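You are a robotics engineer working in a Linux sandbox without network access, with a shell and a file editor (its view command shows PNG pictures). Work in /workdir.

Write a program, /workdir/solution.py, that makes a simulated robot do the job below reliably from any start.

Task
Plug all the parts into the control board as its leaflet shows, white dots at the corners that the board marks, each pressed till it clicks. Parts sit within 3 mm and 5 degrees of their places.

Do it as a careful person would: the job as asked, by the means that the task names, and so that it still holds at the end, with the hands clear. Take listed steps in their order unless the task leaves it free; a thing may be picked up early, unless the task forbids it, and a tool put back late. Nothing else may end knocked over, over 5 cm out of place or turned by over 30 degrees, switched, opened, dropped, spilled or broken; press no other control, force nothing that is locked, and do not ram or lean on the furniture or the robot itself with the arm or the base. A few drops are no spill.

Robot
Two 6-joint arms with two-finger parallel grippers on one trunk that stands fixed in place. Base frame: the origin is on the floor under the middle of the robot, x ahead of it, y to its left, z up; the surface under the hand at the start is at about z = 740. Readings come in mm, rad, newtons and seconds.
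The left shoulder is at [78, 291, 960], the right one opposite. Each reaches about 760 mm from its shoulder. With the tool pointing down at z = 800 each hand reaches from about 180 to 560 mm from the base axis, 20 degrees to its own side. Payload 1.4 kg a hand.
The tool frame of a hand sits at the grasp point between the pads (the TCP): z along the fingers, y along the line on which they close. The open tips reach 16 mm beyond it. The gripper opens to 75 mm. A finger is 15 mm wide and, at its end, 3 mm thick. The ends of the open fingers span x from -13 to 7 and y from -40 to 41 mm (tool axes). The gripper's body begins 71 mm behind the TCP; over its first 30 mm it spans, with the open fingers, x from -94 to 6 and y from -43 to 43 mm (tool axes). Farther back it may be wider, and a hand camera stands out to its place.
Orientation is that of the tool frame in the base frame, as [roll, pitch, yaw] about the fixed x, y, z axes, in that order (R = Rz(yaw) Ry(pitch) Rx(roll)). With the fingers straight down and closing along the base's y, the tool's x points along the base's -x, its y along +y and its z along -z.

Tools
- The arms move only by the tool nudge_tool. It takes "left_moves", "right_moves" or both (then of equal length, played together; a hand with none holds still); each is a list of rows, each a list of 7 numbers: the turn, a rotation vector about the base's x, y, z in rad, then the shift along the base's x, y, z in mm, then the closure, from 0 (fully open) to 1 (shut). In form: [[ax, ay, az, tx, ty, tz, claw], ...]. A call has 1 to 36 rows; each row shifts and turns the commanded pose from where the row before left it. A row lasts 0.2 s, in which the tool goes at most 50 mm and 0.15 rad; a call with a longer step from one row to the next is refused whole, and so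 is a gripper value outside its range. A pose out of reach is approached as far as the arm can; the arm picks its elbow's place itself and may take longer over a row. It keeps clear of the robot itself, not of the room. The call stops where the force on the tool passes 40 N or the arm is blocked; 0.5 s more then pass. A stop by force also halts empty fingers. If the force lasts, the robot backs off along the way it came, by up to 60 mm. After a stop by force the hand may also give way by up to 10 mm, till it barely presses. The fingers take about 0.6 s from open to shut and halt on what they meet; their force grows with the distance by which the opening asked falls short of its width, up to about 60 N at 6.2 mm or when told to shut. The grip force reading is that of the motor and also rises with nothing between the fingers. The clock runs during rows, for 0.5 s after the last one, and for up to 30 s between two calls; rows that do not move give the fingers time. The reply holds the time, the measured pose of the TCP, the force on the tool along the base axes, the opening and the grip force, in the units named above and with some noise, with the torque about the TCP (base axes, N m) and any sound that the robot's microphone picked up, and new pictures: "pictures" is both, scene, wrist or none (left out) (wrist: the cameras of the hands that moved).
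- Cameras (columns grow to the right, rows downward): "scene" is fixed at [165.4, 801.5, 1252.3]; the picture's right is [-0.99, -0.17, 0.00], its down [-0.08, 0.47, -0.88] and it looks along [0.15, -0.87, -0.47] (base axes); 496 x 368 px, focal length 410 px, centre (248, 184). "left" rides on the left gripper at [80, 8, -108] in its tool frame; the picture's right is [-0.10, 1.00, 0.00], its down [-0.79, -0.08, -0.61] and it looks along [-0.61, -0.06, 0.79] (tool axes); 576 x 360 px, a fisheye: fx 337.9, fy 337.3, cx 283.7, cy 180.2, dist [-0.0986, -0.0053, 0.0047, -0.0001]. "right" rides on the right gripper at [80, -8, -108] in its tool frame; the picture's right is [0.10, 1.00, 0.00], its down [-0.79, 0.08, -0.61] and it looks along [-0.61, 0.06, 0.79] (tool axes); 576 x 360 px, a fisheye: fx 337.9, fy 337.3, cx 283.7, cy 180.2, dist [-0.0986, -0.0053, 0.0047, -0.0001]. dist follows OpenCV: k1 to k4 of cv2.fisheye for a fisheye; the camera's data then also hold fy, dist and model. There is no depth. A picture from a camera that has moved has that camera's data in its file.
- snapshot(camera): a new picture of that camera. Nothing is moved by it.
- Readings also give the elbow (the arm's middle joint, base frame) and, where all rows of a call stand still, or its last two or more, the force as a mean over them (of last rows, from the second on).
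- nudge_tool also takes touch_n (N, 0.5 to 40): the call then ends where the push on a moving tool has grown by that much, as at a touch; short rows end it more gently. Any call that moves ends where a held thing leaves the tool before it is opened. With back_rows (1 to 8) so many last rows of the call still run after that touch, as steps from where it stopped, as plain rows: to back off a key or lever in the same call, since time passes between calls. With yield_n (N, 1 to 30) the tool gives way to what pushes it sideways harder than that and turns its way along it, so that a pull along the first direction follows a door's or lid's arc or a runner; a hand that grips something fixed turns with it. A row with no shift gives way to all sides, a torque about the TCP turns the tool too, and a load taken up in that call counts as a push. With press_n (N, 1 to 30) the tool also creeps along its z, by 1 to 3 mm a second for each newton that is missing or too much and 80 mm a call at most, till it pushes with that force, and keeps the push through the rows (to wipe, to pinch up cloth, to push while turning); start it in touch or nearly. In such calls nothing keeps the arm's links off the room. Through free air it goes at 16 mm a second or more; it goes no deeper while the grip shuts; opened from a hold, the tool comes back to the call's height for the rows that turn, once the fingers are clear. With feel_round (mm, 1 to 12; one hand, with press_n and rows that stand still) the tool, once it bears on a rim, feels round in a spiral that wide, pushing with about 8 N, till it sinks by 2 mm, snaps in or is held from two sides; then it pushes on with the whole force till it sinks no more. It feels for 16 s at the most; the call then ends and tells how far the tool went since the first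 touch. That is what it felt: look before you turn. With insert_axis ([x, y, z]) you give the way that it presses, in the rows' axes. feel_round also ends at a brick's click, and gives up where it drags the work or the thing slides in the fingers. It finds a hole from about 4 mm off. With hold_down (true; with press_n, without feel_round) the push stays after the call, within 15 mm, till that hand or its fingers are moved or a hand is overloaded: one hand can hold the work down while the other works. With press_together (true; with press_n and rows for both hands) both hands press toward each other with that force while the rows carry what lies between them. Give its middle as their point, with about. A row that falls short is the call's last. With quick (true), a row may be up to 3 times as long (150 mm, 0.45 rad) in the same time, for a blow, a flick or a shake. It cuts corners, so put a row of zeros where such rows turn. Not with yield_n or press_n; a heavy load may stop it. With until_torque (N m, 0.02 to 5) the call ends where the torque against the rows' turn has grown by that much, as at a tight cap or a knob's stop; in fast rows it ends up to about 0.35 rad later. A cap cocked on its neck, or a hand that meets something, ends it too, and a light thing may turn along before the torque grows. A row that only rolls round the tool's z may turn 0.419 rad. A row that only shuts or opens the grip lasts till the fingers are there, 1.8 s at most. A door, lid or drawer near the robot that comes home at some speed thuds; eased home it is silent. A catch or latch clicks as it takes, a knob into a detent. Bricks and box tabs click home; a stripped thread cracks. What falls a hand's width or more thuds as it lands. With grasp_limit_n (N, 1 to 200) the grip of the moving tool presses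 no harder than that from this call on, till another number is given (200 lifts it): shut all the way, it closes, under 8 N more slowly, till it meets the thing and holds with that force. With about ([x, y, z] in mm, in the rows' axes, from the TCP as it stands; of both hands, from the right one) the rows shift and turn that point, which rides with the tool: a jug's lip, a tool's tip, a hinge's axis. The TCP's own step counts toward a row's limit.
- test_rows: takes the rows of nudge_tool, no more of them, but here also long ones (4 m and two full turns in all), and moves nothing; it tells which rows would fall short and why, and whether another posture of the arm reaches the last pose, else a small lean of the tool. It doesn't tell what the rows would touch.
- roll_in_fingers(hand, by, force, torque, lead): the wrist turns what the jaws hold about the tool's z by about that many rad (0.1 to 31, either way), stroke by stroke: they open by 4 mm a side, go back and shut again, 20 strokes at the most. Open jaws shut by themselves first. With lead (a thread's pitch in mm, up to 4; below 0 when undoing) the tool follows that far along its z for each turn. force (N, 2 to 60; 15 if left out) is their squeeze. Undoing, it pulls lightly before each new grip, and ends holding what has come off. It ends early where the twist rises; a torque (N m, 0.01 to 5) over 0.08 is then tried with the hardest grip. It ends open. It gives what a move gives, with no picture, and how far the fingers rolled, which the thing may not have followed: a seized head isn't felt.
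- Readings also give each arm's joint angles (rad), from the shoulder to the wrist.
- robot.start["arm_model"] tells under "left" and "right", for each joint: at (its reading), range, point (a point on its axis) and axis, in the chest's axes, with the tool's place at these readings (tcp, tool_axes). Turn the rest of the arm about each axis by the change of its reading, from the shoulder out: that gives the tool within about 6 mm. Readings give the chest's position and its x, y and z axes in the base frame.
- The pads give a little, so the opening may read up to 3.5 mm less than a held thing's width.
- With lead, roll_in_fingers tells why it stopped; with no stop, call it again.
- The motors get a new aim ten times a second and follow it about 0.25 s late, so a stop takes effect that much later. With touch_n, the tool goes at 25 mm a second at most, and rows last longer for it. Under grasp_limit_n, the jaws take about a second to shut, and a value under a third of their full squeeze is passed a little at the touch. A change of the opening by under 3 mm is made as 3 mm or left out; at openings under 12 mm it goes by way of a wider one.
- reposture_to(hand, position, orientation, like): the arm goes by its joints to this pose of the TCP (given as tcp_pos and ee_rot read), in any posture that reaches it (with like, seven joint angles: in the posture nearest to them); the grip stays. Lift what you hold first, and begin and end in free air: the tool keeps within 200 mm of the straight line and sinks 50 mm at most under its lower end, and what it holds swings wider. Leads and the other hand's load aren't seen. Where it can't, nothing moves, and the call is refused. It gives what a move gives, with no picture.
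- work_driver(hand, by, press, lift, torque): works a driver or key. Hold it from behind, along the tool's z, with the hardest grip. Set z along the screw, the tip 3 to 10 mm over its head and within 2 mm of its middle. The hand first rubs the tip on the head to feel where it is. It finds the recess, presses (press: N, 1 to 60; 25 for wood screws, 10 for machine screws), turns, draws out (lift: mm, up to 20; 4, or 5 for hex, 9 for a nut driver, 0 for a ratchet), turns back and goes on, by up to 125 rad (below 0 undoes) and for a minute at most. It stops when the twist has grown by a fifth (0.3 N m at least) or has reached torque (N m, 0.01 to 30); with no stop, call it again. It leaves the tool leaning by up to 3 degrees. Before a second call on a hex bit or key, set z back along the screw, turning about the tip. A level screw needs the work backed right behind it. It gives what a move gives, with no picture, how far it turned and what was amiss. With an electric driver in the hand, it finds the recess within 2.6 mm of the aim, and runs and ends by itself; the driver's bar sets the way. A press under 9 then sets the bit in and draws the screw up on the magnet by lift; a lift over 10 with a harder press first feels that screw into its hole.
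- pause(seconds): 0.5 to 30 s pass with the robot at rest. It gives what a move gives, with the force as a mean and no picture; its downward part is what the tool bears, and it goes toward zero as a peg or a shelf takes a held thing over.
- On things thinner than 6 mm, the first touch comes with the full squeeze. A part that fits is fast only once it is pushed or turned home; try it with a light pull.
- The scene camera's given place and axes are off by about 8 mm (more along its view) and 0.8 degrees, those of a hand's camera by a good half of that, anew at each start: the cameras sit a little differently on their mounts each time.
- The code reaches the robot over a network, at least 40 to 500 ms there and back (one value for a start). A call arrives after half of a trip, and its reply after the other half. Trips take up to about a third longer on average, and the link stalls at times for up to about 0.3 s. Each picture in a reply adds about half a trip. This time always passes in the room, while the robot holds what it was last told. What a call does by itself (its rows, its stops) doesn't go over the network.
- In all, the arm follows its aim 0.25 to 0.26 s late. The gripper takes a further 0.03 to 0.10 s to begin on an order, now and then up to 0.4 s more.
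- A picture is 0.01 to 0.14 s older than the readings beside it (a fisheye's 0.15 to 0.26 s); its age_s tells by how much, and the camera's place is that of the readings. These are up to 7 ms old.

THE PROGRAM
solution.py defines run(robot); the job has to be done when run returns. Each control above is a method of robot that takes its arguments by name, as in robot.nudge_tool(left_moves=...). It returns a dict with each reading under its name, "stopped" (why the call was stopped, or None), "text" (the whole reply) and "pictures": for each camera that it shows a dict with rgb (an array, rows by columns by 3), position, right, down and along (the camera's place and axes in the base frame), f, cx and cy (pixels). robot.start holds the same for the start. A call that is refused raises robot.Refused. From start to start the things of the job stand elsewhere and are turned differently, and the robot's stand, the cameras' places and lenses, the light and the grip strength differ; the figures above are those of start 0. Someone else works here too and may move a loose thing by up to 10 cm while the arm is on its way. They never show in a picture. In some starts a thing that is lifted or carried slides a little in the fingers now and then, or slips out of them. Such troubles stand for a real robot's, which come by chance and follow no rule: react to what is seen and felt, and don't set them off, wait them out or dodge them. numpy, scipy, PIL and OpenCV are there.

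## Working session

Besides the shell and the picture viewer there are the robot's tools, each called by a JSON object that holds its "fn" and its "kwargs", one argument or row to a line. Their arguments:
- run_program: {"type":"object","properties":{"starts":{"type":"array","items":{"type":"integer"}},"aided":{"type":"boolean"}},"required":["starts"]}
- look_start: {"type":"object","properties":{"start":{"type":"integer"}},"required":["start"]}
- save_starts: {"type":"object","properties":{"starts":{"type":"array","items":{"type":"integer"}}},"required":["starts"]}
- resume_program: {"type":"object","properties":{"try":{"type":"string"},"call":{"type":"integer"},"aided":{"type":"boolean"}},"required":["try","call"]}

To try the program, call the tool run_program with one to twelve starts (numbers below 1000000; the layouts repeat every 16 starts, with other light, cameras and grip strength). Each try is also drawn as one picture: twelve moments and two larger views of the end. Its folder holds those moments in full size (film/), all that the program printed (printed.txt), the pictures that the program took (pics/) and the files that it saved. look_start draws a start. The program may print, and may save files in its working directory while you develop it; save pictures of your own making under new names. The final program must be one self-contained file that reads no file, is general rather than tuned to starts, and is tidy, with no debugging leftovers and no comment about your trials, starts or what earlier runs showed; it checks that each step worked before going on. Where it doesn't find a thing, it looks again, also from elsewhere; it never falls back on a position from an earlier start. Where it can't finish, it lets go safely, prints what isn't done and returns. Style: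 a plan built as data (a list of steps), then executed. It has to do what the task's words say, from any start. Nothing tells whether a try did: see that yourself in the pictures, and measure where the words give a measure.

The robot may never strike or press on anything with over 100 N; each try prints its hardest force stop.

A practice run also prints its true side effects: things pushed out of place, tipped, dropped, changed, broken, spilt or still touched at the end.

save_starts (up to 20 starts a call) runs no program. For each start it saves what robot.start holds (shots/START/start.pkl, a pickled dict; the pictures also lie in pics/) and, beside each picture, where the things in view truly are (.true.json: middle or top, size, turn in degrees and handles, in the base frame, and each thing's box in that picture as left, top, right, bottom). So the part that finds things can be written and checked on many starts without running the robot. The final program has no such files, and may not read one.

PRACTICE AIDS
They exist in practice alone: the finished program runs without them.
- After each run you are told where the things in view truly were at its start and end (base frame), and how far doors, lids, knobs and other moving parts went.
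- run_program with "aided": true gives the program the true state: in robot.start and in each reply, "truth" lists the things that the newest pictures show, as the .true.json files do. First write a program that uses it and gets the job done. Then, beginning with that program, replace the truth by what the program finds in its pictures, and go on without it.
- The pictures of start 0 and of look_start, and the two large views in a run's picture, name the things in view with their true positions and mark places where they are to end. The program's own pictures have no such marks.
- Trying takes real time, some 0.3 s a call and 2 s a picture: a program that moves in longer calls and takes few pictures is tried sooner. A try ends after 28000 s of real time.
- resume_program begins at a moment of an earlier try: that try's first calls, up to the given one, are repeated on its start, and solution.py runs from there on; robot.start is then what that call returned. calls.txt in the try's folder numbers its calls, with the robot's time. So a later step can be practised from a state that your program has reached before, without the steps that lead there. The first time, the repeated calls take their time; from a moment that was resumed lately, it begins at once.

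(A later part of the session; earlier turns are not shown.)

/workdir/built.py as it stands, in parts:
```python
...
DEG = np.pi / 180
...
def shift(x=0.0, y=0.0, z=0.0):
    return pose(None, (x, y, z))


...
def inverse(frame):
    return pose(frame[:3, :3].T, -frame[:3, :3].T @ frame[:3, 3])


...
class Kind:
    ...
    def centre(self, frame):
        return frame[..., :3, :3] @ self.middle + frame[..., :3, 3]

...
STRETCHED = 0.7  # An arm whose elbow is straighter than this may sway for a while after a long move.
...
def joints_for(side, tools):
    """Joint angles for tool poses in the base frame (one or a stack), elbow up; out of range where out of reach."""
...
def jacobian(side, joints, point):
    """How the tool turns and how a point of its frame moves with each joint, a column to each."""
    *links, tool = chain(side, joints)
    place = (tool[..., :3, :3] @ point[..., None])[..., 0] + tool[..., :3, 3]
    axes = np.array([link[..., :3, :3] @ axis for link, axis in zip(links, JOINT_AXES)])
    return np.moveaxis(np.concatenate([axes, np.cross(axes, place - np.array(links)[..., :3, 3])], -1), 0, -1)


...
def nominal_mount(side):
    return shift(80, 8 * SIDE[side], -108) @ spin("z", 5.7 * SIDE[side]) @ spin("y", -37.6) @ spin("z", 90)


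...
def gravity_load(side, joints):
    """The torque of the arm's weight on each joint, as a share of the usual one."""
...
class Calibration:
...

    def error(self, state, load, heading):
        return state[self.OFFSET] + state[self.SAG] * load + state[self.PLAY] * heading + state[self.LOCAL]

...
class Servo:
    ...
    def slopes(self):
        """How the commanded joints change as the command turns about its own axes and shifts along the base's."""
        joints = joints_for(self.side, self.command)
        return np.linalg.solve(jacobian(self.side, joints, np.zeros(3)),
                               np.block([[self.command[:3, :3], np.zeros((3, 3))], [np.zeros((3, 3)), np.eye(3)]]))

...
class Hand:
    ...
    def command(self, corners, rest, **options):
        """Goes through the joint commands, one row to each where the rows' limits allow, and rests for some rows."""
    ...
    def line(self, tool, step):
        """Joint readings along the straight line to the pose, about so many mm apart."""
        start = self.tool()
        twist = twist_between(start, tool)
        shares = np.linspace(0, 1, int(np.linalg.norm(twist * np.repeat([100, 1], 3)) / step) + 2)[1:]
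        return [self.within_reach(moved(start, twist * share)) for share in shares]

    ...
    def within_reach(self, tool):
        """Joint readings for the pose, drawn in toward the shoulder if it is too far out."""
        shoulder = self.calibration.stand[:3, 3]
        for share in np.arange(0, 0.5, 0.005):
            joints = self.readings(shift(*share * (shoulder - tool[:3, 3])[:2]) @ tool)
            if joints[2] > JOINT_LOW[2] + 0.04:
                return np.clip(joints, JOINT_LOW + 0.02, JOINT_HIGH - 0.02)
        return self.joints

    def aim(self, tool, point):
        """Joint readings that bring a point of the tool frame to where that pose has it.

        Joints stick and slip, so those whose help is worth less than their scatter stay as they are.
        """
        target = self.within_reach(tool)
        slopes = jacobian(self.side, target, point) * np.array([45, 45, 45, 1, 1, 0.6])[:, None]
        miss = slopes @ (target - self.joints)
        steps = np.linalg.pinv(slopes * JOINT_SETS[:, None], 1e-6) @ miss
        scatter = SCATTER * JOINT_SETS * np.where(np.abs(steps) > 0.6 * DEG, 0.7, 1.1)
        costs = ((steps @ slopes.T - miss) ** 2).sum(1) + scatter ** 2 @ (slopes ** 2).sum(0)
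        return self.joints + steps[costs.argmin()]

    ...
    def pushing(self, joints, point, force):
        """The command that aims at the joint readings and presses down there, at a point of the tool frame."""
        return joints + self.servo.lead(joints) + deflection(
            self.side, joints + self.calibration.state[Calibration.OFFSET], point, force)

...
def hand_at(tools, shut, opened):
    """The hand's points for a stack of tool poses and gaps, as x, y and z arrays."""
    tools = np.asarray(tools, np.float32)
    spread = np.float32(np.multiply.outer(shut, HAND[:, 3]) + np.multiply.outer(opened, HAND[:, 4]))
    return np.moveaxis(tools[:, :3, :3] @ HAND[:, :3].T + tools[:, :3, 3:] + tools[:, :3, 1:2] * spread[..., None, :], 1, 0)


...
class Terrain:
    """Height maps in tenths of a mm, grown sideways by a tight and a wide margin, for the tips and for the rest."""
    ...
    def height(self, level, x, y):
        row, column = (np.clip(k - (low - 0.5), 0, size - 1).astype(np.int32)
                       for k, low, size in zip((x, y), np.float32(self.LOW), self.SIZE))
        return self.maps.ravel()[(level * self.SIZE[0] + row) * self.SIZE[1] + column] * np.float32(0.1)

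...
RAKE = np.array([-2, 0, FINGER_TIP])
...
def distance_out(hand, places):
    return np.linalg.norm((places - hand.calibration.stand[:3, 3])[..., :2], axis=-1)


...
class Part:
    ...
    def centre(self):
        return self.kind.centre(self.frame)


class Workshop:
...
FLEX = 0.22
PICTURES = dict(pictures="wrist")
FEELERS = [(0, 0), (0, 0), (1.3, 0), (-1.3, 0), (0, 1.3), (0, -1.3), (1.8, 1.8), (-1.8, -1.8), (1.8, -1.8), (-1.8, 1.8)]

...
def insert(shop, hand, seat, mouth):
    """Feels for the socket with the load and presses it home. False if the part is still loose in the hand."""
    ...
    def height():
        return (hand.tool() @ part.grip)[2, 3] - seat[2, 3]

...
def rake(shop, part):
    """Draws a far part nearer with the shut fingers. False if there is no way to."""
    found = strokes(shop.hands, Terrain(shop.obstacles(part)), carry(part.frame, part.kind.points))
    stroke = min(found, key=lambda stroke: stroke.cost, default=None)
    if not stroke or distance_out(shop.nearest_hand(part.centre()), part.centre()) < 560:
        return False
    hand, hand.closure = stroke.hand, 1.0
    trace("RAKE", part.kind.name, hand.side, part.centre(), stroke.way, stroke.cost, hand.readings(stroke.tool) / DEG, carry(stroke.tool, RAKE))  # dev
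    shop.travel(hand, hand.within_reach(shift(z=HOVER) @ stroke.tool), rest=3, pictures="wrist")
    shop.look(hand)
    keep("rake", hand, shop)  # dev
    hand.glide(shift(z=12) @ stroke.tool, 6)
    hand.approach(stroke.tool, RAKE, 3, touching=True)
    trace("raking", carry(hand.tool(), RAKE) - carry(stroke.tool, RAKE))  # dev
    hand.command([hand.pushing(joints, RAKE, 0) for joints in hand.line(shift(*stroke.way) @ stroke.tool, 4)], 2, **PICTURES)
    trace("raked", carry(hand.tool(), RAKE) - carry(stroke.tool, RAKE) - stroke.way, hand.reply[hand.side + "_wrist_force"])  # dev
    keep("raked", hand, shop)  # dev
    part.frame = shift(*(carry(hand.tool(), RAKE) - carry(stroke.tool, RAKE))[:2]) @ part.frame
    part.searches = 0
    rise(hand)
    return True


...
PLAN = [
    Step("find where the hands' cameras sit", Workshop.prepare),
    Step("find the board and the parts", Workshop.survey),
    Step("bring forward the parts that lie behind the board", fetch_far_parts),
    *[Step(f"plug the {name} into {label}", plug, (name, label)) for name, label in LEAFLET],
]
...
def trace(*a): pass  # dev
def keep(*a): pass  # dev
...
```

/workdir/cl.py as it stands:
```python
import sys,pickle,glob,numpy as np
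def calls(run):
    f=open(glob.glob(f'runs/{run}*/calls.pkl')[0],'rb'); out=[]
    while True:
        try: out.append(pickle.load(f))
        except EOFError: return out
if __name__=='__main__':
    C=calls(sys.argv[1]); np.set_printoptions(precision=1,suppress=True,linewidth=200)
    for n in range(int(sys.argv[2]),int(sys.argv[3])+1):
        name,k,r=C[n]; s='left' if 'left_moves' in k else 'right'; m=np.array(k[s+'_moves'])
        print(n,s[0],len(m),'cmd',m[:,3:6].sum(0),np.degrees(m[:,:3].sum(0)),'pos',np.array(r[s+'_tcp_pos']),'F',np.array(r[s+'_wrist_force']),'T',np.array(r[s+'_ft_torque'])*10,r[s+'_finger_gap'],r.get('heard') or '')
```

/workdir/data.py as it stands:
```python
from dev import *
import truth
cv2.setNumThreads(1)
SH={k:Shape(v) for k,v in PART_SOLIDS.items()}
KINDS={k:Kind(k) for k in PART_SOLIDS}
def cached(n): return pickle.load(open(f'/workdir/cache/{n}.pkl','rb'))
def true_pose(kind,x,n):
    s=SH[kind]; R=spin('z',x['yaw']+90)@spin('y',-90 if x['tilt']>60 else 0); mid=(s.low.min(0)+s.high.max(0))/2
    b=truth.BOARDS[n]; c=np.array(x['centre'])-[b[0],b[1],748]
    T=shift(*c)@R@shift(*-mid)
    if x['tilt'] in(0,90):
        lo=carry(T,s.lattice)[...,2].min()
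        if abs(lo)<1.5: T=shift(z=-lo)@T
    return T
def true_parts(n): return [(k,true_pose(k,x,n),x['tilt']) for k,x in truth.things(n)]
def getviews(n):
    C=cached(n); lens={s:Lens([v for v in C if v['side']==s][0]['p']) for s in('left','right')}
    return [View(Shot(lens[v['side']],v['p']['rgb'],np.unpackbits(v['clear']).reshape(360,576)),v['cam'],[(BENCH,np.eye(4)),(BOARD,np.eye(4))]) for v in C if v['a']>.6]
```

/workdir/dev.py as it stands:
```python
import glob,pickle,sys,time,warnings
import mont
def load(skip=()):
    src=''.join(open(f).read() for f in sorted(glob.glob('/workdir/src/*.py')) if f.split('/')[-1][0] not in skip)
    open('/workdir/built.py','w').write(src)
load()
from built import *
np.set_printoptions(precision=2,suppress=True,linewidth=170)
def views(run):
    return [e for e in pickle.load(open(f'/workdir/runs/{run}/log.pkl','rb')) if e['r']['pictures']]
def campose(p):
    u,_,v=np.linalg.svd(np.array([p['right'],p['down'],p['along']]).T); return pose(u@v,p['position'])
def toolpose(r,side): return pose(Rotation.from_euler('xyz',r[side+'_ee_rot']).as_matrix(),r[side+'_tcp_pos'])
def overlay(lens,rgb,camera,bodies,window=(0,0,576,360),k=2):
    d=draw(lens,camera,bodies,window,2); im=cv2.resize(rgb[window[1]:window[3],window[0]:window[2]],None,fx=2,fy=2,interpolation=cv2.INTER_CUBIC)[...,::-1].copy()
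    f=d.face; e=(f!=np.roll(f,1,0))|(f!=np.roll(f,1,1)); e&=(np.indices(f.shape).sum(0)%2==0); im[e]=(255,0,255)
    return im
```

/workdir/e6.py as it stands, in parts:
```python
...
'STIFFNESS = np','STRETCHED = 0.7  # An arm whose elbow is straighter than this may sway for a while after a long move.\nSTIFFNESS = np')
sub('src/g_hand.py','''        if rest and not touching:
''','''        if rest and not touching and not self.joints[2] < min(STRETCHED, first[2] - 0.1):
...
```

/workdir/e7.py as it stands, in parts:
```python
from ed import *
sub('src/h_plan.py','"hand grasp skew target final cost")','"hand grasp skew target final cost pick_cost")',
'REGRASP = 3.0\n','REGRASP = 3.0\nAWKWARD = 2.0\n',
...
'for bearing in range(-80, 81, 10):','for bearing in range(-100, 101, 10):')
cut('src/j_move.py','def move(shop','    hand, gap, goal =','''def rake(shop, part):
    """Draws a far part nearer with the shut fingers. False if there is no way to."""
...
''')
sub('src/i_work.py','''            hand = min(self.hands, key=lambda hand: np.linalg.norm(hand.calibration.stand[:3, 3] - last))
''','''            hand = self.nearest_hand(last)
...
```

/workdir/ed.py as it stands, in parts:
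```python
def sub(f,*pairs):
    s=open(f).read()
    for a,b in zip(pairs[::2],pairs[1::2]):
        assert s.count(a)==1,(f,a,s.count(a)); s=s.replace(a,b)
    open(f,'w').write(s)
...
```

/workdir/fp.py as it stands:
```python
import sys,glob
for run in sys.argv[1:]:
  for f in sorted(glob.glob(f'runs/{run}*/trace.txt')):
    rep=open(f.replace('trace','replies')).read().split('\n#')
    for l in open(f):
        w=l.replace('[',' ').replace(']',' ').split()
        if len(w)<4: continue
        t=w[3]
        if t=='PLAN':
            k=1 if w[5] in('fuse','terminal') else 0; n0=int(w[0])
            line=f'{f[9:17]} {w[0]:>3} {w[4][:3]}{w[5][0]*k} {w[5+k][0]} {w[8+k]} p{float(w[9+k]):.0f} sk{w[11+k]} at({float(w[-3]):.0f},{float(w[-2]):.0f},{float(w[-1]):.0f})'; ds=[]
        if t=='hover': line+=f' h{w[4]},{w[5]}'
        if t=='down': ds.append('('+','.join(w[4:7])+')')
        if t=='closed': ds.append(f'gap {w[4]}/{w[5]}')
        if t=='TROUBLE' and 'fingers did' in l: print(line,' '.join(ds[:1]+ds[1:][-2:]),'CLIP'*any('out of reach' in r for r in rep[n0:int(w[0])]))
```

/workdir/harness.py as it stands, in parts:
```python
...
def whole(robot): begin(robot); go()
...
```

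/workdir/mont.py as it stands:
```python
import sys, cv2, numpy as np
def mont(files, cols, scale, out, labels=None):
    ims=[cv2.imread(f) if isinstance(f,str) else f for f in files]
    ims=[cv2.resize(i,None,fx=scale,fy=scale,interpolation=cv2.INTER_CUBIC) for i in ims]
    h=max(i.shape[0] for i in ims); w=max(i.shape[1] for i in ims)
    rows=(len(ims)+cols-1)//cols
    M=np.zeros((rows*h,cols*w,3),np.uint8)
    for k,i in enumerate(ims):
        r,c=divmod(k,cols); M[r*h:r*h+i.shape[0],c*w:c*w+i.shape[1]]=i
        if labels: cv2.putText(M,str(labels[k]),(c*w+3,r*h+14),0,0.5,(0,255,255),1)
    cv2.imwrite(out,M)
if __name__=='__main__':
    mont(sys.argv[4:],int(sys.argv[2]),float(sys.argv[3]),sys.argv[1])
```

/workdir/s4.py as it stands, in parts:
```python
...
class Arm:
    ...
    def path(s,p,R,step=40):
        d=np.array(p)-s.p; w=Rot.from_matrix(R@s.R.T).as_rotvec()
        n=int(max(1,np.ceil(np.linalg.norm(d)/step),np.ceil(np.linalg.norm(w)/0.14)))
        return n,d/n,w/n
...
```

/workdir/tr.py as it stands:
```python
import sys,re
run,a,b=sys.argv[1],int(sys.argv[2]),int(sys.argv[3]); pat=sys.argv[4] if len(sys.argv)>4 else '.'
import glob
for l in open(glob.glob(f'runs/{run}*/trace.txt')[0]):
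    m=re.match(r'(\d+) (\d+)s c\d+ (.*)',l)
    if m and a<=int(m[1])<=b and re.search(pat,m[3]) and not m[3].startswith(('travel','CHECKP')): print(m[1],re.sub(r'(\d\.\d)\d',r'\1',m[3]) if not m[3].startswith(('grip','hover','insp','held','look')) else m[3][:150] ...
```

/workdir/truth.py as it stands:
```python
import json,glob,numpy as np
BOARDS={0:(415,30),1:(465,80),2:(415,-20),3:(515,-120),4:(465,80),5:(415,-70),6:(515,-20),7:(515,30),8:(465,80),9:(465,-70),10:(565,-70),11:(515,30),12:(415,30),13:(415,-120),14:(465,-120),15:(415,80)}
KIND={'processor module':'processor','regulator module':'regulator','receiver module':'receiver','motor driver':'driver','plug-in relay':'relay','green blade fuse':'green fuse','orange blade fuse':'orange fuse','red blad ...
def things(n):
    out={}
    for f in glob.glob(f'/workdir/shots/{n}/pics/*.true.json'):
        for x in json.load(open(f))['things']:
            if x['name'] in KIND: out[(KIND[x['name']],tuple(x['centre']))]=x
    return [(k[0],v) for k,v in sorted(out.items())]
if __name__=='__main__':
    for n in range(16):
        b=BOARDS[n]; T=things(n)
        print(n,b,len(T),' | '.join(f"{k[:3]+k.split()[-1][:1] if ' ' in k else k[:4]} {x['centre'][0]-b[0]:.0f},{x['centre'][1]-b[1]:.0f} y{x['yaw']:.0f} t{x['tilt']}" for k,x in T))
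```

```bash
cd /workdir; python3 tr.py 030_start26 0 999 'RAKE|rak|PLAN|TROUB|SEARCH|found|inspect|STOP|CRASH|CLIP|closed|put' | cut -c1-190; grep -A20 CRASH runs/030*/trace.txt
```

```text
21 inspect driver 0.16 0.79 [1.02 2.84] True
21 RAKE driver left [112.7 119.6 8.4] [-51.6 18.8 0.0] -3.5 [-18.8 76.4 54.8 -0.7 0.6 -90.0] [129.6 111.9 9.9]
24 raking [0.0 -0.9 2.7]
25 raked [6.1 -4.0 2.4] [3.9 -2.5 -0.5]
27 inspect regulator 0.47 0.93 [1.23 1.46] True
27 RAKE regulator right [130.2 74.1 9.5] [-29.5 -5.2 0.0] -1.3 [24.3 79.9 40.9 10.6 -10.1 100.9] [146.6 77.4 13.0]
31 raking [1.4 -0.8 1.8]
32 raked [9.4 -1.9 3.3] [4.6 1.9 -0.6]
35 inspect regulator 0.49 0.92 [1.16 2.19] True
35 RAKE regulator right [111.0 66.2 9.5] [-14.7 -2.6 0.0] -0.4 [24.1 75.1 47.5 13.4 -8.7 101.3] [127.3 69.5 13.0]
39 raking [2.1 -1.0 3.7]
40 raked [7.8 -1.4 1.8] [3.8 1.5 -1.0]
43 inspect regulator 0.49 0.91 [0.97 0.42] True
43 RAKE regulator left [103.9 63.1 9.5] [-10.4 59.0 0.0] -0.3 [-26.7 77.5 47.5 12.5 -14.4 104.6] [106.3 50.6 12.0]
46 raking [0.5 -1.5 5.0]
47 raked [4.4 -6.9 4.5] [3.6 -3.0 0.0]
49 inspect regulator 0.40 0.89 [4.43 0.59] True
49 PLAN regulator left False 14.9 y 49.9 50.0 -32 [7.8 0.0 18.0] [101.4 112.5 9.5]
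55 TROUBLE the fingers did not get round the part
57 inspect regulator 0.51 0.88 [0.74 1.06] True
57 PLAN regulator left False 15.6 x 50.0 50.0 40 [0.0 -10.7 26.3] [101.1 112.7 9.5]
63 TROUBLE the fingers did not get round the part
65 inspect regulator 0.48 0.89 [0.79 1.52] True
65 PLAN regulator left False 15.7 y 50.0 50.0 -24 [7.8 0.0 18.0] [101.7 113.4 9.5]
71 closed 14.8 16.0
74 put [0.6 -0.2 -0.0 -0.1 2.9 0.5]
78 inspect receiver 0.37 0.87 [0.89 1.01] True
78 RAKE receiver right [127.1 3.3 10.1] [-30.0 0.0 0.0] -1.8 [19.5 74.6 48.6 13.5 -12.5 105.1] [151.4 3.3 14.0]
81 raking [0.0 -0.3 1.1]
82 raked [8.5 -4.0 0.3] [6.0 1.3 0.2]
84 inspect receiver 0.34 0.90 [9.15 5.96] True
84 PLAN receiver right False 9.3 x 50.0 50.0 0 [0.0 9.5 26.0] [102.0 -9.0 10.1]
89 closed 28.8 30.0
92 put [0.2 -0.2 0.1 0.8 0.9 -0.0]
95 inspect green terminal 0.53 0.86 [0.39 2.91] True
95 RAKE green terminal right [138.3 -268.7 7.5] [-60.0 0.0 0.0] -5.9 [0.2 69.9 56.4 14.1 -0.3 -88.9] [157.5 -268.3 8.9]
98 raking [1.2 -1.5 2.0]
99 raked [8.9 -2.1 3.8] [2.8 -0.5 0.1]
```

```bash
cd /workdir; python3 tr.py 030_start26 49 71 'miss|down|hover|TROUB' | cut -c1-150; python3 cl.py 030_start26 50 55; python3 fp.py 027
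```

```text
49 miss l False 3 [-0.0 1.3 0.3 -0.5 0.0 0.0] [2.6 0.2 -13.0 19.4 7.0 -93.5]
50 miss l False 3 [0.0 -0.7 1.7 -0.5 -0.3 0.1] [-5.1 7.8 -12.4 -4.2 18.5 -19.2]
50 hover 0.40 0.86 [-0.00 0.01 -0.77 0.33 -0.07 0.02]
51 miss l False 2 [0.1 -0.0 -1.0 0.8 0.1 0.1] [-0.2 4.4 -1.1 -3.8 -0.3 0.4]
51 down [-4.5 2.4 -1.9]
52 miss l False 2 [0.0 -0.7 0.4 0.1 0.2 -0.1] [0.0 0.0 1.0 -0.9 -0.7 0.0]
52 down [-4.7 1.3 -3.1]
53 miss l False 2 [0.0 -0.6 0.5 -0.4 0.0 0.0] [0.0 0.0 1.3 -1.5 -0.3 0.0]
53 down [-4.8 1.2 -2.5]
54 miss l False 2 [-0.0 -0.0 -0.8 0.8 0.1 -0.0] [0.0 0.0 1.0 -0.8 -0.3 0.0]
54 down [-3.9 0.3 -2.3]
55 miss l False 2 [0.0 -0.0 -0.3 -0.1 0.1 -0.0] [0.0 0.0 0.9 -0.8 0.0 0.0]
55 down [-4.7 0.6 -1.4]
55 TROUBLE the fingers did not get round the part
56 miss l True 0 [0.0 -0.2 0.3 -1.0 -0.0 -0.0] [0.0 -3.5 -0.9 4.4 -0.0 0.0]
57 miss l False 3 [0.0 -0.1 0.5 -0.4 0.3 -0.3] [2.3 -8.8 11.5 5.2 -8.7 9.5]
58 miss l False 3 [0.0 -0.4 2.2 -0.0 -0.3 0.2] [1.0 11.4 -19.2 4.0 -7.9 5.8]
58 hover 0.42 0.87 [0.00 0.01 0.44 0.37 -0.08 -0.01]
59 miss l False 2 [-0.0 -0.8 0.9 -0.6 0.1 -0.1] [-0.0 5.4 -4.2 -3.0 0.7 -0.6]
59 down [-4.2 -0.4 -1.7]
60 miss l False 2 [0.0 -0.9 1.1 -0.3 -0.2 0.0] [0.0 0.0 0.8 -0.5 0.2 0.0]
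60 down [-4.5 -0.1 -3.2]
61 miss l False 2 [-0.0 -0.1 -0.9 1.1 0.0 0.0] [0.0 0.0 1.2 -1.3 0.0 0.0]
61 down [-4.5 -0.4 -3.3]
62 miss l False 2 [-0.0 -0.5 -0.1 0.7 0.0 0.1] [0.0 0.0 1.3 -1.4 0.2 -0.3]
62 down [-3.7 -0.3 -3.8]
63 miss l False 2 [-0.0 -0.5 0.2 0.2 -0.1 0.1] [0.0 0.0 1.3 -1.6 0.0 0.0]
63 down [-2.8 -0.6 -3.2]
63 TROUBLE the fingers did not get round the part
64 miss l True 0 [-0.0 0.1 0.3 -0.7 0.0 -0.1] [0.0 -3.1 -1.7 4.8 -0.0 0.0]
65 miss l False 3 [-0.0 -0.3 2.2 -0.8 0.3 0.1] [-5.3 -9.3 14.0 1.0 24.3 -23.1]
66 miss l False 3 [0.0 -0.3 0.5 0.0 -0.1 -0.1] [0.6 10.7 -16.8 -0.5 -2.8 3.7]
66 hover 0.44 0.84 [-0.01 0.00 0.07 0.31 -0.23 0.01]
67 miss l False 2 [-0.0 -0.2 -1.0 0.6 -0.0 -0.3] [0.2 4.1 -0.0 -4.3 0.1 0.3]
67 down [-6.6 -1.2 -2.8]
68 miss l False 2 [0.0 -0.1 -0.2 0.1 -0.1 0.2] [0.0 0.6 0.0 0.0 0.2 0.3]
68 down [-2.6 -0.8 -0.9]
69 miss l False 2 [-0.0 0.0 -0.0 -0.0 0.2 0.1] [0.0 0.0 0.0 0.4 0.2 -0.3]
69 down [-2.0 0.2 -1.0]
70 miss l False 2 [-0.0 -0.0 -0.0 0.1 -0.1 0.0] [0.0 0.0 0.0 0.2 0.0 -0.5]
70 down [-0.6 -0.5 -1.5]
50 l 4 cmd [-1.2 -1.6 -0.6] [-0.5  0.4 -0. ] pos [666.6  45.2 755.2] F [-0.2  0.   0.4] T [ 0.1 -0.6  0. ] 30.4 
51 l 4 cmd [0. 0. 0.] [0. 0. 0.] pos [666.2  45.1 755.2] F [0.2 0.2 0.3] T [ 0.3 -0.3 -0.3] 14.8 
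52 l 6 cmd [ 6.6 -3.3 58.3] [-0.6 -2.2 -0.5] pos [665.5  45.7 784.8] F [ 0.7 -0.5 -1.5] T [-0.3 -0.4 -0.3] 14.6 
53 l 19 cmd [-259.9  -72.5  -25.5] [10.1 -4.7 40.3] pos [406.1 -27.2 791.4] F [-1.4  1.4  0.3] T [ 0.2  0.5 -0.3] 14.6 
54 l 8 cmd [  5.1  -9.5 -22.8] [-1.3 -2.1  0.3] pos [413.9 -36.4 773.2] F [-1.6  2.9  2. ] T [ 0.8  0.8 -0.1] 14.6 
55 l 4 cmd [ 0. -0.  0.] [-0. -0.  0.] pos [416.7 -40.1 770.6] F [-0.1 -0.4  2.1] T [ 0.2  0.7 -0.3] 30.8 
start19/ 149 rec l x p50 sk0 at(143,113,10) h0.29,0.67 (-4.34,0.21,-2.00) (-2.43,0.13,-0.59) (-2.51,0.28,-1.31) 
start19/ 158 rec r y p45 sk0 at(144,113,10) h0.22,0.85 (-1.60,1.81,-0.98) (-13.08,-0.69,-5.74) 
start19/ 354 gret r y p40 sk0 at(92,-179,8) h0.52,0.74 (-1.59,0.08,-2.51) (-6.15,-0.35,-1.32) 
start22/  21 redf r y p40 sk40 at(128,-22,4) h0.50,0.82 (0.01,-2.59,-0.07) (-0.69,-0.22,-0.39) gap 0.00/29.00 
start22/  31 redf r y p45 sk16 at(152,-19,4) h0.30,0.80 (-1.64,1.08,-0.24) (-2.95,-1.16,-1.98) (-3.74,-1.60,-1.64) 
start25/ 420 gref r z p-35 sk0 at(-178,-54,4) h0.23,0.78 (2.06,0.61,-3.25) (0.88,1.52,-3.85) (1.66,1.07,-3.32) 
start25/ 429 gref r z p-35 sk0 at(-179,-55,4) h0.20,0.77 (3.51,-3.11,-1.76) (3.82,-1.53,-0.88) (3.33,-1.70,-0.82) 
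start27/  21 pro l x p30 sk0 at(107,268,9) h0.40,0.86 (-3.67,-0.00,-2.51) (-6.37,0.52,-2.31) 
```

```bash
cd /workdir; cat > t29.py <<'E'
from data import *
from cl import calls
rows=[]
for d in sorted(glob.glob('runs/02[37]_start*'))+glob.glob('runs/030*'):
    C=calls(d[5:]); off=20 if '030' in d else 0
    L=[l.replace('[',' ').replace(']',' ').split() for l in open(d+'/trace.txt')]; L=[w for w in L if len(w)>3]
    for i,w in enumerate(L):
        if w[3]!='hover': continue
        k=pickle.load(open(f'{d}/keep/{int(w[0]):04d}_hover.pkl','rb')); s=k['side']; downs=[]; ok=None
        for v in L[i+1:]:
            if v[3]=='down': downs.append((int(v[0]),np.array(v[4:7],float)))
            if v[3] in('closed','TROUBLE'): ok=v[3]=='closed'; break
        if not downs: continue
        T0=k['tool']; pitch=-np.arcsin(T0[2,0])/DEG
        if pitch<38 and ok: continue
        tools=[T0@inverse(toolpose(C[int(w[0])-off][2],s))@toolpose(C[n-off][2],s) for n,_ in downs]
        Terrain.MARGINS=(1,4,5,12)
        ter=Terrain([(BENCH,np.eye(4)),(BOARD,k['board'])]+[(KINDS[n].shape,f) for n,f,g,st in k['parts'] if f is not None and np.linalg.norm(KINDS[n].centre(f)-tools[0][:3,3])>30])
        g=np.full(len(tools),k['gap']); x,y,z=hand_at(tools,g,g); cam=(HAND[:,0]>45)&(HAND[:,2]>-150)
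        c0=z-ter.height(0,x,y); c1=z-ter.height(3,x,y); up=[(t[:3,:3]@m)[2] for t,(_,m) in zip(tools,downs)]; j=np.argmin(up)
        rows.append((c0[j,cam].min(),f'{d[5:8]}_{d[14:]} {w[0]} {s[0]} ok{int(ok)} p{pitch:.0f} cam {c0[j,cam].min():.1f} wide {c1[j,cam].min():.1f} tips {c0[j,~FAR].min():.1f} body {c0[j,FAR&~cam].min():.0f} up {np.round(up,1)} dm {(k["mount"]-nominal_mount(s))[:3,3].round()}',ok))
for c,r,ok in sorted(rows):
    if c<13 or not ok: print(r)
print(len(rows))
E
python3 t29.py
```

```text
023_31 41 l ok1 p50 cam 2.4 wide 2.4 tips 3.7 body 41 up [0.1] dm [-3. -2. -2.]
027_25 52 r ok1 p55 cam 2.6 wide 2.6 tips 2.0 body 24 up [0.] dm [-0. -2. -8.]
027_22 463 r ok1 p45 cam 3.6 wide 3.6 tips 0.6 body 41 up [ 2.4  3.1 -0.4] dm [-4.  1. -2.]
027_19 22 r ok1 p45 cam 4.3 wide 4.3 tips 9.6 body 33 up [0.5] dm [-5.  4.  2.]
027_25 92 r ok1 p55 cam 4.4 wide 4.4 tips 3.3 body 26 up [1.6 0.1] dm [-0. -2. -8.]
027_22 32 r ok0 p45 cam 5.0 wide 5.0 tips 3.4 body 44 up [1.3 1.8 3.4 3.5 3.8] dm [-4.  1. -2.]
027_26 22 r ok1 p46 cam 5.7 wide 5.1 tips 11.3 body 34 up [0.8] dm [-1.  3. -4.]
027_25 283 r ok1 p51 cam 5.8 wide 5.8 tips 7.7 body 45 up [ 1.   1.1 -0.8] dm [-0. -2. -8.]
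023_30 492 r ok1 p52 cam 6.6 wide -0.9 tips 2.7 body 39 up [ 1.6 -1.9 -0.2] dm [-1.  0. -3.]
023_16 322 r ok1 p51 cam 8.2 wide 8.2 tips 2.5 body 31 up [-0.8] dm [-4.  5. -2.]
023_31 322 l ok1 p49 cam 8.6 wide 8.5 tips 2.7 body 40 up [2.2 0.8] dm [-3. -2. -2.]
023_28 345 l ok1 p50 cam 8.6 wide 2.0 tips 2.3 body 39 up [0.4] dm [-1.  3.  1.]
023_29 364 r ok1 p50 cam 9.3 wide 7.8 tips -1.7 body 28 up [ 1.7 -0.5 -0.3] dm [-2.  6. -1.]
027_27 265 r ok1 p54 cam 9.5 wide 9.5 tips 4.1 body 36 up [1.  0.2] dm [-1.  2. -2.]
023_29 288 l ok1 p50 cam 9.5 wide 9.5 tips 3.3 body 40 up [0.8] dm [-6. -1.  4.]
023_16 61 l ok1 p50 cam 9.6 wide 9.6 tips 3.6 body 33 up [0.4] dm [-4. -2.  7.]
027_25 257 r ok1 p50 cam 9.6 wide 9.6 tips 2.9 body 25 up [1.] dm [-0. -2. -8.]
027_19 315 r ok1 p50 cam 9.6 wide 8.5 tips 1.7 body 31 up [-0.5] dm [-5.  4.  2.]
023_16 253 l ok1 p50 cam 9.6 wide 9.6 tips 3.2 body 32 up [1.2 0.8] dm [-4. -2.  7.]
027_27 231 l ok1 p50 cam 9.7 wide 9.7 tips 3.0 body 36 up [2.2 2.2 2.  0.4] dm [ 1.  6. -7.]
027_22 22 r ok1 p41 cam 9.8 wide 7.0 tips 0.1 body 44 up [0.1 1.  1.  0.7] dm [-4.  1. -2.]
023_16 292 r ok1 p49 cam 9.9 wide 2.3 tips 3.2 body 29 up [0.6 1.2 1.3 0.6] dm [-4.  5. -2.]
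023_29 172 l ok1 p50 cam 10.0 wide 10.0 tips 3.2 body 35 up [-0.2] dm [-6. -1.  4.]
023_31 78 l ok1 p50 cam 10.2 wide 3.5 tips 3.4 body 41 up [1.6 0.5] dm [-3. -2. -2.]
023_28 226 r ok1 p50 cam 10.3 wide 10.3 tips 2.6 body 36 up [-0.] dm [ 4. -4. -4.]
023_28 63 l ok1 p50 cam 10.4 wide 3.8 tips 4.0 body 41 up [0.5] dm [-1.  3.  1.]
027_22 69 l ok1 p50 cam 10.6 wide 10.6 tips 3.9 body 21 up [-0.9  0.4] dm [-3.  0.  3.]
023_16 587 l ok1 p50 cam 10.6 wide 5.3 tips 4.5 body 34 up [2.7 2.5 1.5 2.2 1.8] dm [-4. -2.  7.]
023_29 54 r ok1 p50 cam 10.6 wide 10.6 tips 2.8 body 32 up [0.6] dm [-2.  6. -1.]
023_28 306 l ok1 p50 cam 10.7 wide 10.7 tips 2.9 body 32 up [0.5] dm [-1.  3.  1.]
023_31 361 l ok1 p50 cam 10.8 wide 10.8 tips 2.6 body 32 up [3.8 0.8] dm [-3. -2. -2.]
023_29 92 r ok1 p50 cam 10.8 wide 2.1 tips 2.9 body 40 up [-0.1  0.5] dm [-2.  6. -1.]
023_30 182 r ok1 p50 cam 10.8 wide 10.8 tips 4.1 body 39 up [0.6] dm [-1.  0. -3.]
023_28 406 l ok1 p50 cam 10.9 wide 9.4 tips 1.2 body 38 up [-0.4] dm [-1.  3.  1.]
023_29 323 r ok1 p49 cam 11.0 wide 11.0 tips 3.5 body 36 up [2.6 2.2 1.5 1.5] dm [-2.  6. -1.]
030_26 50 l ok0 p50 cam 11.6 wide 3.7 tips 7.4 body 19 up [4.7 5.7 5.3 4.5 4.6] dm [-0. -3. -3.]
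023_16 119 l ok1 p50 cam 11.6 wide 5.3 tips 5.1 body 25 up [0.2] dm [-4. -2.  7.]
027_22 98 r ok1 p50 cam 11.8 wide 11.8 tips 4.1 body 26 up [3.9 0.2] dm [-4.  1. -2.]
023_28 256 r ok1 p50 cam 12.0 wide 12.0 tips 3.4 body 41 up [2.3 2.3 2.4 0.4] dm [ 4. -4. -4.]
027_19 102 r ok1 p50 cam 12.0 wide 10.9 tips 3.8 body 38 up [0.9] dm [-5.  4.  2.]
023_31 246 l ok1 p50 cam 12.1 wide 10.6 tips 2.7 body 36 up [0.6] dm [-3. -2. -2.]
030_26 85 r ok1 p50 cam 12.3 wide 12.3 tips 10.2 body 32 up [-0.  -0.  -0.5] dm [-1.  3. -4.]
023_29 232 l ok1 p50 cam 12.4 wide 12.4 tips 4.1 body 42 up [1.8 3.  1.6 1.9] dm [-6. -1.  4.]
027_26 62 l ok1 p50 cam 12.5 wide 11.3 tips 4.6 body 42 up [0.] dm [-0. -3. -3.]
030_26 58 l ok0 p48 cam 13.1 wide 11.7 tips 13.3 body 34 up [4.4 5.6 5.6 5.3 4.3] dm [-0. -3. -3.]
027_19 159 r ok0 p46 cam 15.4 wide -5.8 tips 12.9 body 54 up [ 1.8 13.4] dm [-5.  4.  2.]
027_19 150 l ok0 p50 cam 18.5 wide 10.7 tips 13.4 body 50 up [4.6 3.2 3.1 2.3 2.8] dm [-6. -2.  3.]
027_19 355 r ok0 p39 cam 30.8 wide 27.5 tips 4.6 body 41 up [2.9 5. ] dm [-5.  4.  2.]
027_27 22 l ok0 p30 cam 59.2 wide 59.2 tips 5.0 body 55 up [4.  5.3] dm [ 1.  6. -7.]
023_30 466 r ok0 p-4 cam 126.6 wide 126.6 tips 7.7 body 66 up [ 1.3  1.3 -3.4  4.7] dm [-1.  0. -3.]
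023_30 22 r ok0 p-15 cam 133.6 wide 126.8 tips 1.4 body 26 up [-8.4] dm [-1.  0. -3.]
023_31 176 r ok0 p-36 cam 139.8 wide 131.9 tips 1.5 body 8 up [3.2 3.4 3.4 3.3 3.3] dm [ 2. -3. -3.]
027_25 430 r ok0 p-35 cam 142.6 wide 142.6 tips 3.7 body 5 up [3.5 3.5 3.2 2.9 2.6] dm [-0. -2. -8.]
027_25 422 r ok0 p-35 cam 144.0 wide 144.0 tips 5.5 body 6 up [3.8 3.8 3.8 3.6 3.6] dm [-0. -2. -8.]
94
```

```bash
cd /workdir; cat > t30.py <<'E'
from dev import *
from cl import calls
R=[]
for d in sorted(glob.glob('runs/02[37]_start*'))+glob.glob('runs/030*'):
    C=calls(d[5:]); off=20 if '030' in d else 0; prev=None
    L=[l.replace('[',' ').replace(']',' ').split() for l in open(d+'/trace.txt')]; L=[w for w in L if len(w)>3]
    for i,w in enumerate(L):
        if w[3]!='miss': continue
        n=int(w[0]); s='left' if w[4]=='l' else 'right'; m=np.array(w[7:13],float); mv=np.array(w[13:19],float)
        if w[5]=='False' and w[6]=='2' and np.abs(mv).max()<2.5 and prev is not None and prev[0]==n-1:
            j=joints_for(s,toolpose(C[n-off][2],s)); J=jacobian(s,j,np.array([0,0,8.]))
            R.append((j[2]/DEG,prev[1][1],*mv[1:4],*m[1:4],J[5]@m*DEG,J[5]@mv*DEG,gravity_load(s,j)[1]))
        prev=(n,mv)
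R=np.array(R); print(len(R))
for lo,hi in((0,45),(45,60),(60,80),(80,110),(110,180)):
    for name,sel in(('sh stay, came down',(R[:,2]==0)&(R[:,1]>.1)),('sh stay, other',(R[:,2]==0)&(R[:,1]<=.1)),('sh down',R[:,2]>0),('sh up',R[:,2]<0)):
        r=R[sel&(R[:,0]>=lo)&(R[:,0]<hi)]
        if len(r)>1: print(lo,hi,name,len(r),'miss',r[:,5:8].mean(0),'sd',r[:,5:8].std(0),f'z miss {r[:,8].mean():.1f}+-{r[:,8].std():.1f} asked {r[:,9].mean():.1f} load {r[:,10].mean():.1f}')
E
python3 t30.py
```

```text
648
0 45 sh stay, came down 13 miss [-0.25  0.07 -0.06] sd [0.32 0.61 0.29] z miss 2.6+-3.0 asked -2.0 load 3.1
0 45 sh stay, other 16 miss [-0.17 -0.13  0.15] sd [0.25 0.54 0.48] z miss 2.5+-2.0 asked -3.2 load 3.1
0 45 sh down 3 miss [-0.49  0.51 -0.4 ] sd [0.33 0.58 0.39] z miss 2.7+-0.3 asked -6.2 load 3.0
45 60 sh stay, came down 34 miss [-0.06  0.    0.03] sd [0.12 0.3  0.23] z miss 0.5+-1.2 asked -0.5 load 2.8
45 60 sh stay, other 20 miss [-0.02  0.   -0.09] sd [0.1  0.29 0.26] z miss 0.2+-1.0 asked -0.5 load 2.8
45 60 sh down 50 miss [-0.11  0.17 -0.02] sd [0.24 0.38 0.29] z miss 0.2+-1.6 asked -8.8 load 2.8
45 60 sh up 9 miss [ 0.06 -0.06  0.  ] sd [0.1  0.12 0.18] z miss -0.2+-1.1 asked 2.1 load 2.8
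60 80 sh stay, came down 65 miss [-0.07 -0.1   0.06] sd [0.07 0.28 0.25] z miss 1.1+-1.2 asked -0.9 load 2.6
60 80 sh stay, other 36 miss [-0.02  0.05 -0.05] sd [0.07 0.15 0.2 ] z miss -0.0+-0.6 asked -0.9 load 2.7
60 80 sh down 69 miss [-0.1   0.04  0.01] sd [0.2  0.29 0.29] z miss 0.7+-1.4 asked -7.8 load 2.6
60 80 sh up 5 miss [-0.07  0.01 -0.06] sd [0.22 0.11 0.13] z miss 0.4+-1.6 asked 2.0 load 2.5
80 110 sh stay, came down 38 miss [-0.06 -0.01 -0.02] sd [0.07 0.1  0.31] z miss 0.9+-0.7 asked -1.0 load 2.3
80 110 sh stay, other 34 miss [-0.01 -0.05  0.05] sd [0.04 0.18 0.35] z miss 0.6+-0.8 asked -1.1 load 2.4
80 110 sh down 61 miss [-0.12  0.   -0.06] sd [0.18 0.19 0.25] z miss 1.0+-1.2 asked -5.8 load 2.3
80 110 sh up 2 miss [ 0.14 -0.01 -0.01] sd [0.04 0.18 0.2 ] z miss -0.9+-0.4 asked 1.7 load 2.3
110 180 sh stay, came down 65 miss [-0.07 -0.03  0.03] sd [0.06 0.07 0.28] z miss 0.8+-0.7 asked -0.6 load 1.8
110 180 sh stay, other 29 miss [ 0.    0.   -0.04] sd [0.04 0.08 0.37] z miss 0.4+-0.9 asked -1.0 load 1.8
110 180 sh down 93 miss [-0.12 -0.03  0.09] sd [0.18 0.15 0.34] z miss 0.7+-1.2 asked -5.8 load 1.8
110 180 sh up 5 miss [ 0.15 -0.07  0.03] sd [0.26 0.12 0.16] z miss 0.0+-1.2 asked 1.6 load 1.5
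```

```bash
cd /workdir; sed -e 's/if pitch<38 and ok: continue/if pitch>-25: continue/; s/if c<13 or not ok: print(r)/print(r)/; s/rows.append((c0\[j,cam\].min(),/b=np.where(FAR\&~cam,c0[j],99).argmin(); rows.append((c0[j,b],/; s/ cam {c0\[j,cam\].min():.1f} wide {c1\[j,cam\].min():.1f}/ at {HAND[b,:3].round()} {np.round([x[j,b],y[j,b],z[j,b]])} wide {c1[j,FAR].min():.1f}/; s/ dm {(k\["mount"\]-nominal_mount(s))\[:3,3\].round()}//' t29.py > t29b.py; python3 t29b.py | head -16
```

```text
027_25 430 r ok0 p-35 at [-90.  -0. -54.] [-150. -159.   13.] wide 5.1 tips 3.7 body 5 up [3.5 3.5 3.2 2.9 2.6]
023_31 506 l ok1 p-35 at [-90.  24. -54.] [-22. 260.  13.] wide 5.4 tips 4.3 body 5 up [-0.6]
027_25 422 r ok0 p-35 at [-90.  -0. -54.] [-144. -159.   13.] wide 5.5 tips 5.5 body 6 up [3.8 3.8 3.8 3.6 3.6]
027_25 438 r ok1 p-35 at [-90.  -0. -54.] [-144. -165.   13.] wide 2.9 tips 2.4 body 6 up [0.6]
023_29 530 l ok1 p-35 at [-94.  22. -62.] [-18. 230.  16.] wide 3.7 tips 4.0 body 8 up [ 2.1  1.7  1.6 -1.1]
023_31 176 r ok0 p-36 at [-90.  24. -54.] [ -29. -219.    8.] wide -1.6 tips 1.5 body 8 up [3.2 3.4 3.4 3.3 3.3]
023_31 217 r ok1 p-30 at [-62. -19. -42.] [-132. -220.   24.] wide 6.5 tips 2.5 body 8 up [-0.2]
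027_22 188 l ok1 p-30 at [-90.   0. -54.] [-161.  196.   22.] wide 6.5 tips 2.8 body 8 up [2.6 2.3 1.4 2.3]
023_29 518 r ok1 p-35 at [-90.  -0. -54.] [ -37. -281.    9.] wide 8.7 tips 0.2 body 9 up [2.1 2.  0. ]
023_28 456 r ok1 p-35 at [-90.  24. -54.] [ -19. -223.    9.] wide 8.9 tips 0.6 body 9 up [-0.  -0.2  1.  -0.2]
027_25 171 r ok1 p-35 at [-94.  11. -62.] [-199.   24.   17.] wide 4.7 tips 3.7 body 9 up [-0.1]
027_27 142 r ok1 p-40 at [-90.  24. -54.] [-251.   28.    1.] wide 9.0 tips 1.8 body 9 up [-0.3]
023_29 395 r ok1 p-40 at [-90.  24. -54.] [ -64. -154.    9.] wide 5.8 tips 6.8 body 9 up [2.8 1.2 1.2]
027_22 534 l ok1 p-40 at [-90. -24. -54.] [-253.   12.    1.] wide 9.4 tips 1.4 body 9 up [ 3.5  1.6  1.9 -0. ]
023_28 501 l ok1 p-35 at [-90.  -0. -54.] [-164.   17.    9.] wide 9.5 tips 0.8 body 9 up [0.5]
023_29 491 l ok1 p-35 at [-94.  22. -62.] [-18. 231.  17.] wide 5.3 tips 5.1 body 10 up [-0.   0.2]
```

```bash
cd /workdir; grep -n 'calibration.stand' src/*.py | cut -c1-150; cat > e8.py <<'E'
from ed import *
sub('src/g_hand.py','''    def error(self, state''','''    def shoulder(self):
        return self.stand[:3, 3] + self.state[self.STAND][3:]

    def error(self, state''','shoulder = self.calibration.stand[:3, 3]','shoulder = self.calibration.shoulder()',
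'''        costs = ((steps @ slopes.T''','''        scatter[:, 2] *= np.interp(target[2] - STRETCHED, (0, 0.25), (3, 1))
        costs = ((steps @ slopes.T''')
sub('src/h_plan.py','hand.calibration.stand[:3, 3]','hand.calibration.shoulder()')
sub('src/i_work.py','hand.calibration.stand[:3, 3]','hand.calibration.shoulder()')
sub('src/j_move.py','''hand.line(shift(*stroke.way) @ stroke.tool, 4)], 2, **PICTURES)''','''hand.line(end, 4)], 2)''',
'''    hand.command([hand.pushing(joints, RAKE''','''    end = shift(*stroke.way * (1 + TRAIL / np.linalg.norm(stroke.way))) @ stroke.tool
    hand.command([hand.pushing(joints, RAKE''','PICTURES = dict(pictures="wrist")\n','TRAIL = 6.0\n','''    keep("raked", hand, shop)  # dev
''','')
E
python3 e8.py; python3 dev.py; cat > solution.py <<'E'
import sys; sys.path.insert(0,"/workdir")
from harness import *
import built
def run(robot):
    del built.PLAN[3:]; whole(robot)
E
```

```text
src/g_hand.py:324:        shoulder = self.calibration.stand[:3, 3]
src/h_plan.py:306:    return np.linalg.norm((places - hand.calibration.stand[:3, 3])[..., :2], axis=-1)
src/i_work.py:195:            bearing = np.arctan2(*(last - hand.calibration.stand[:3, 3])[1::-1]) / DEG
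```

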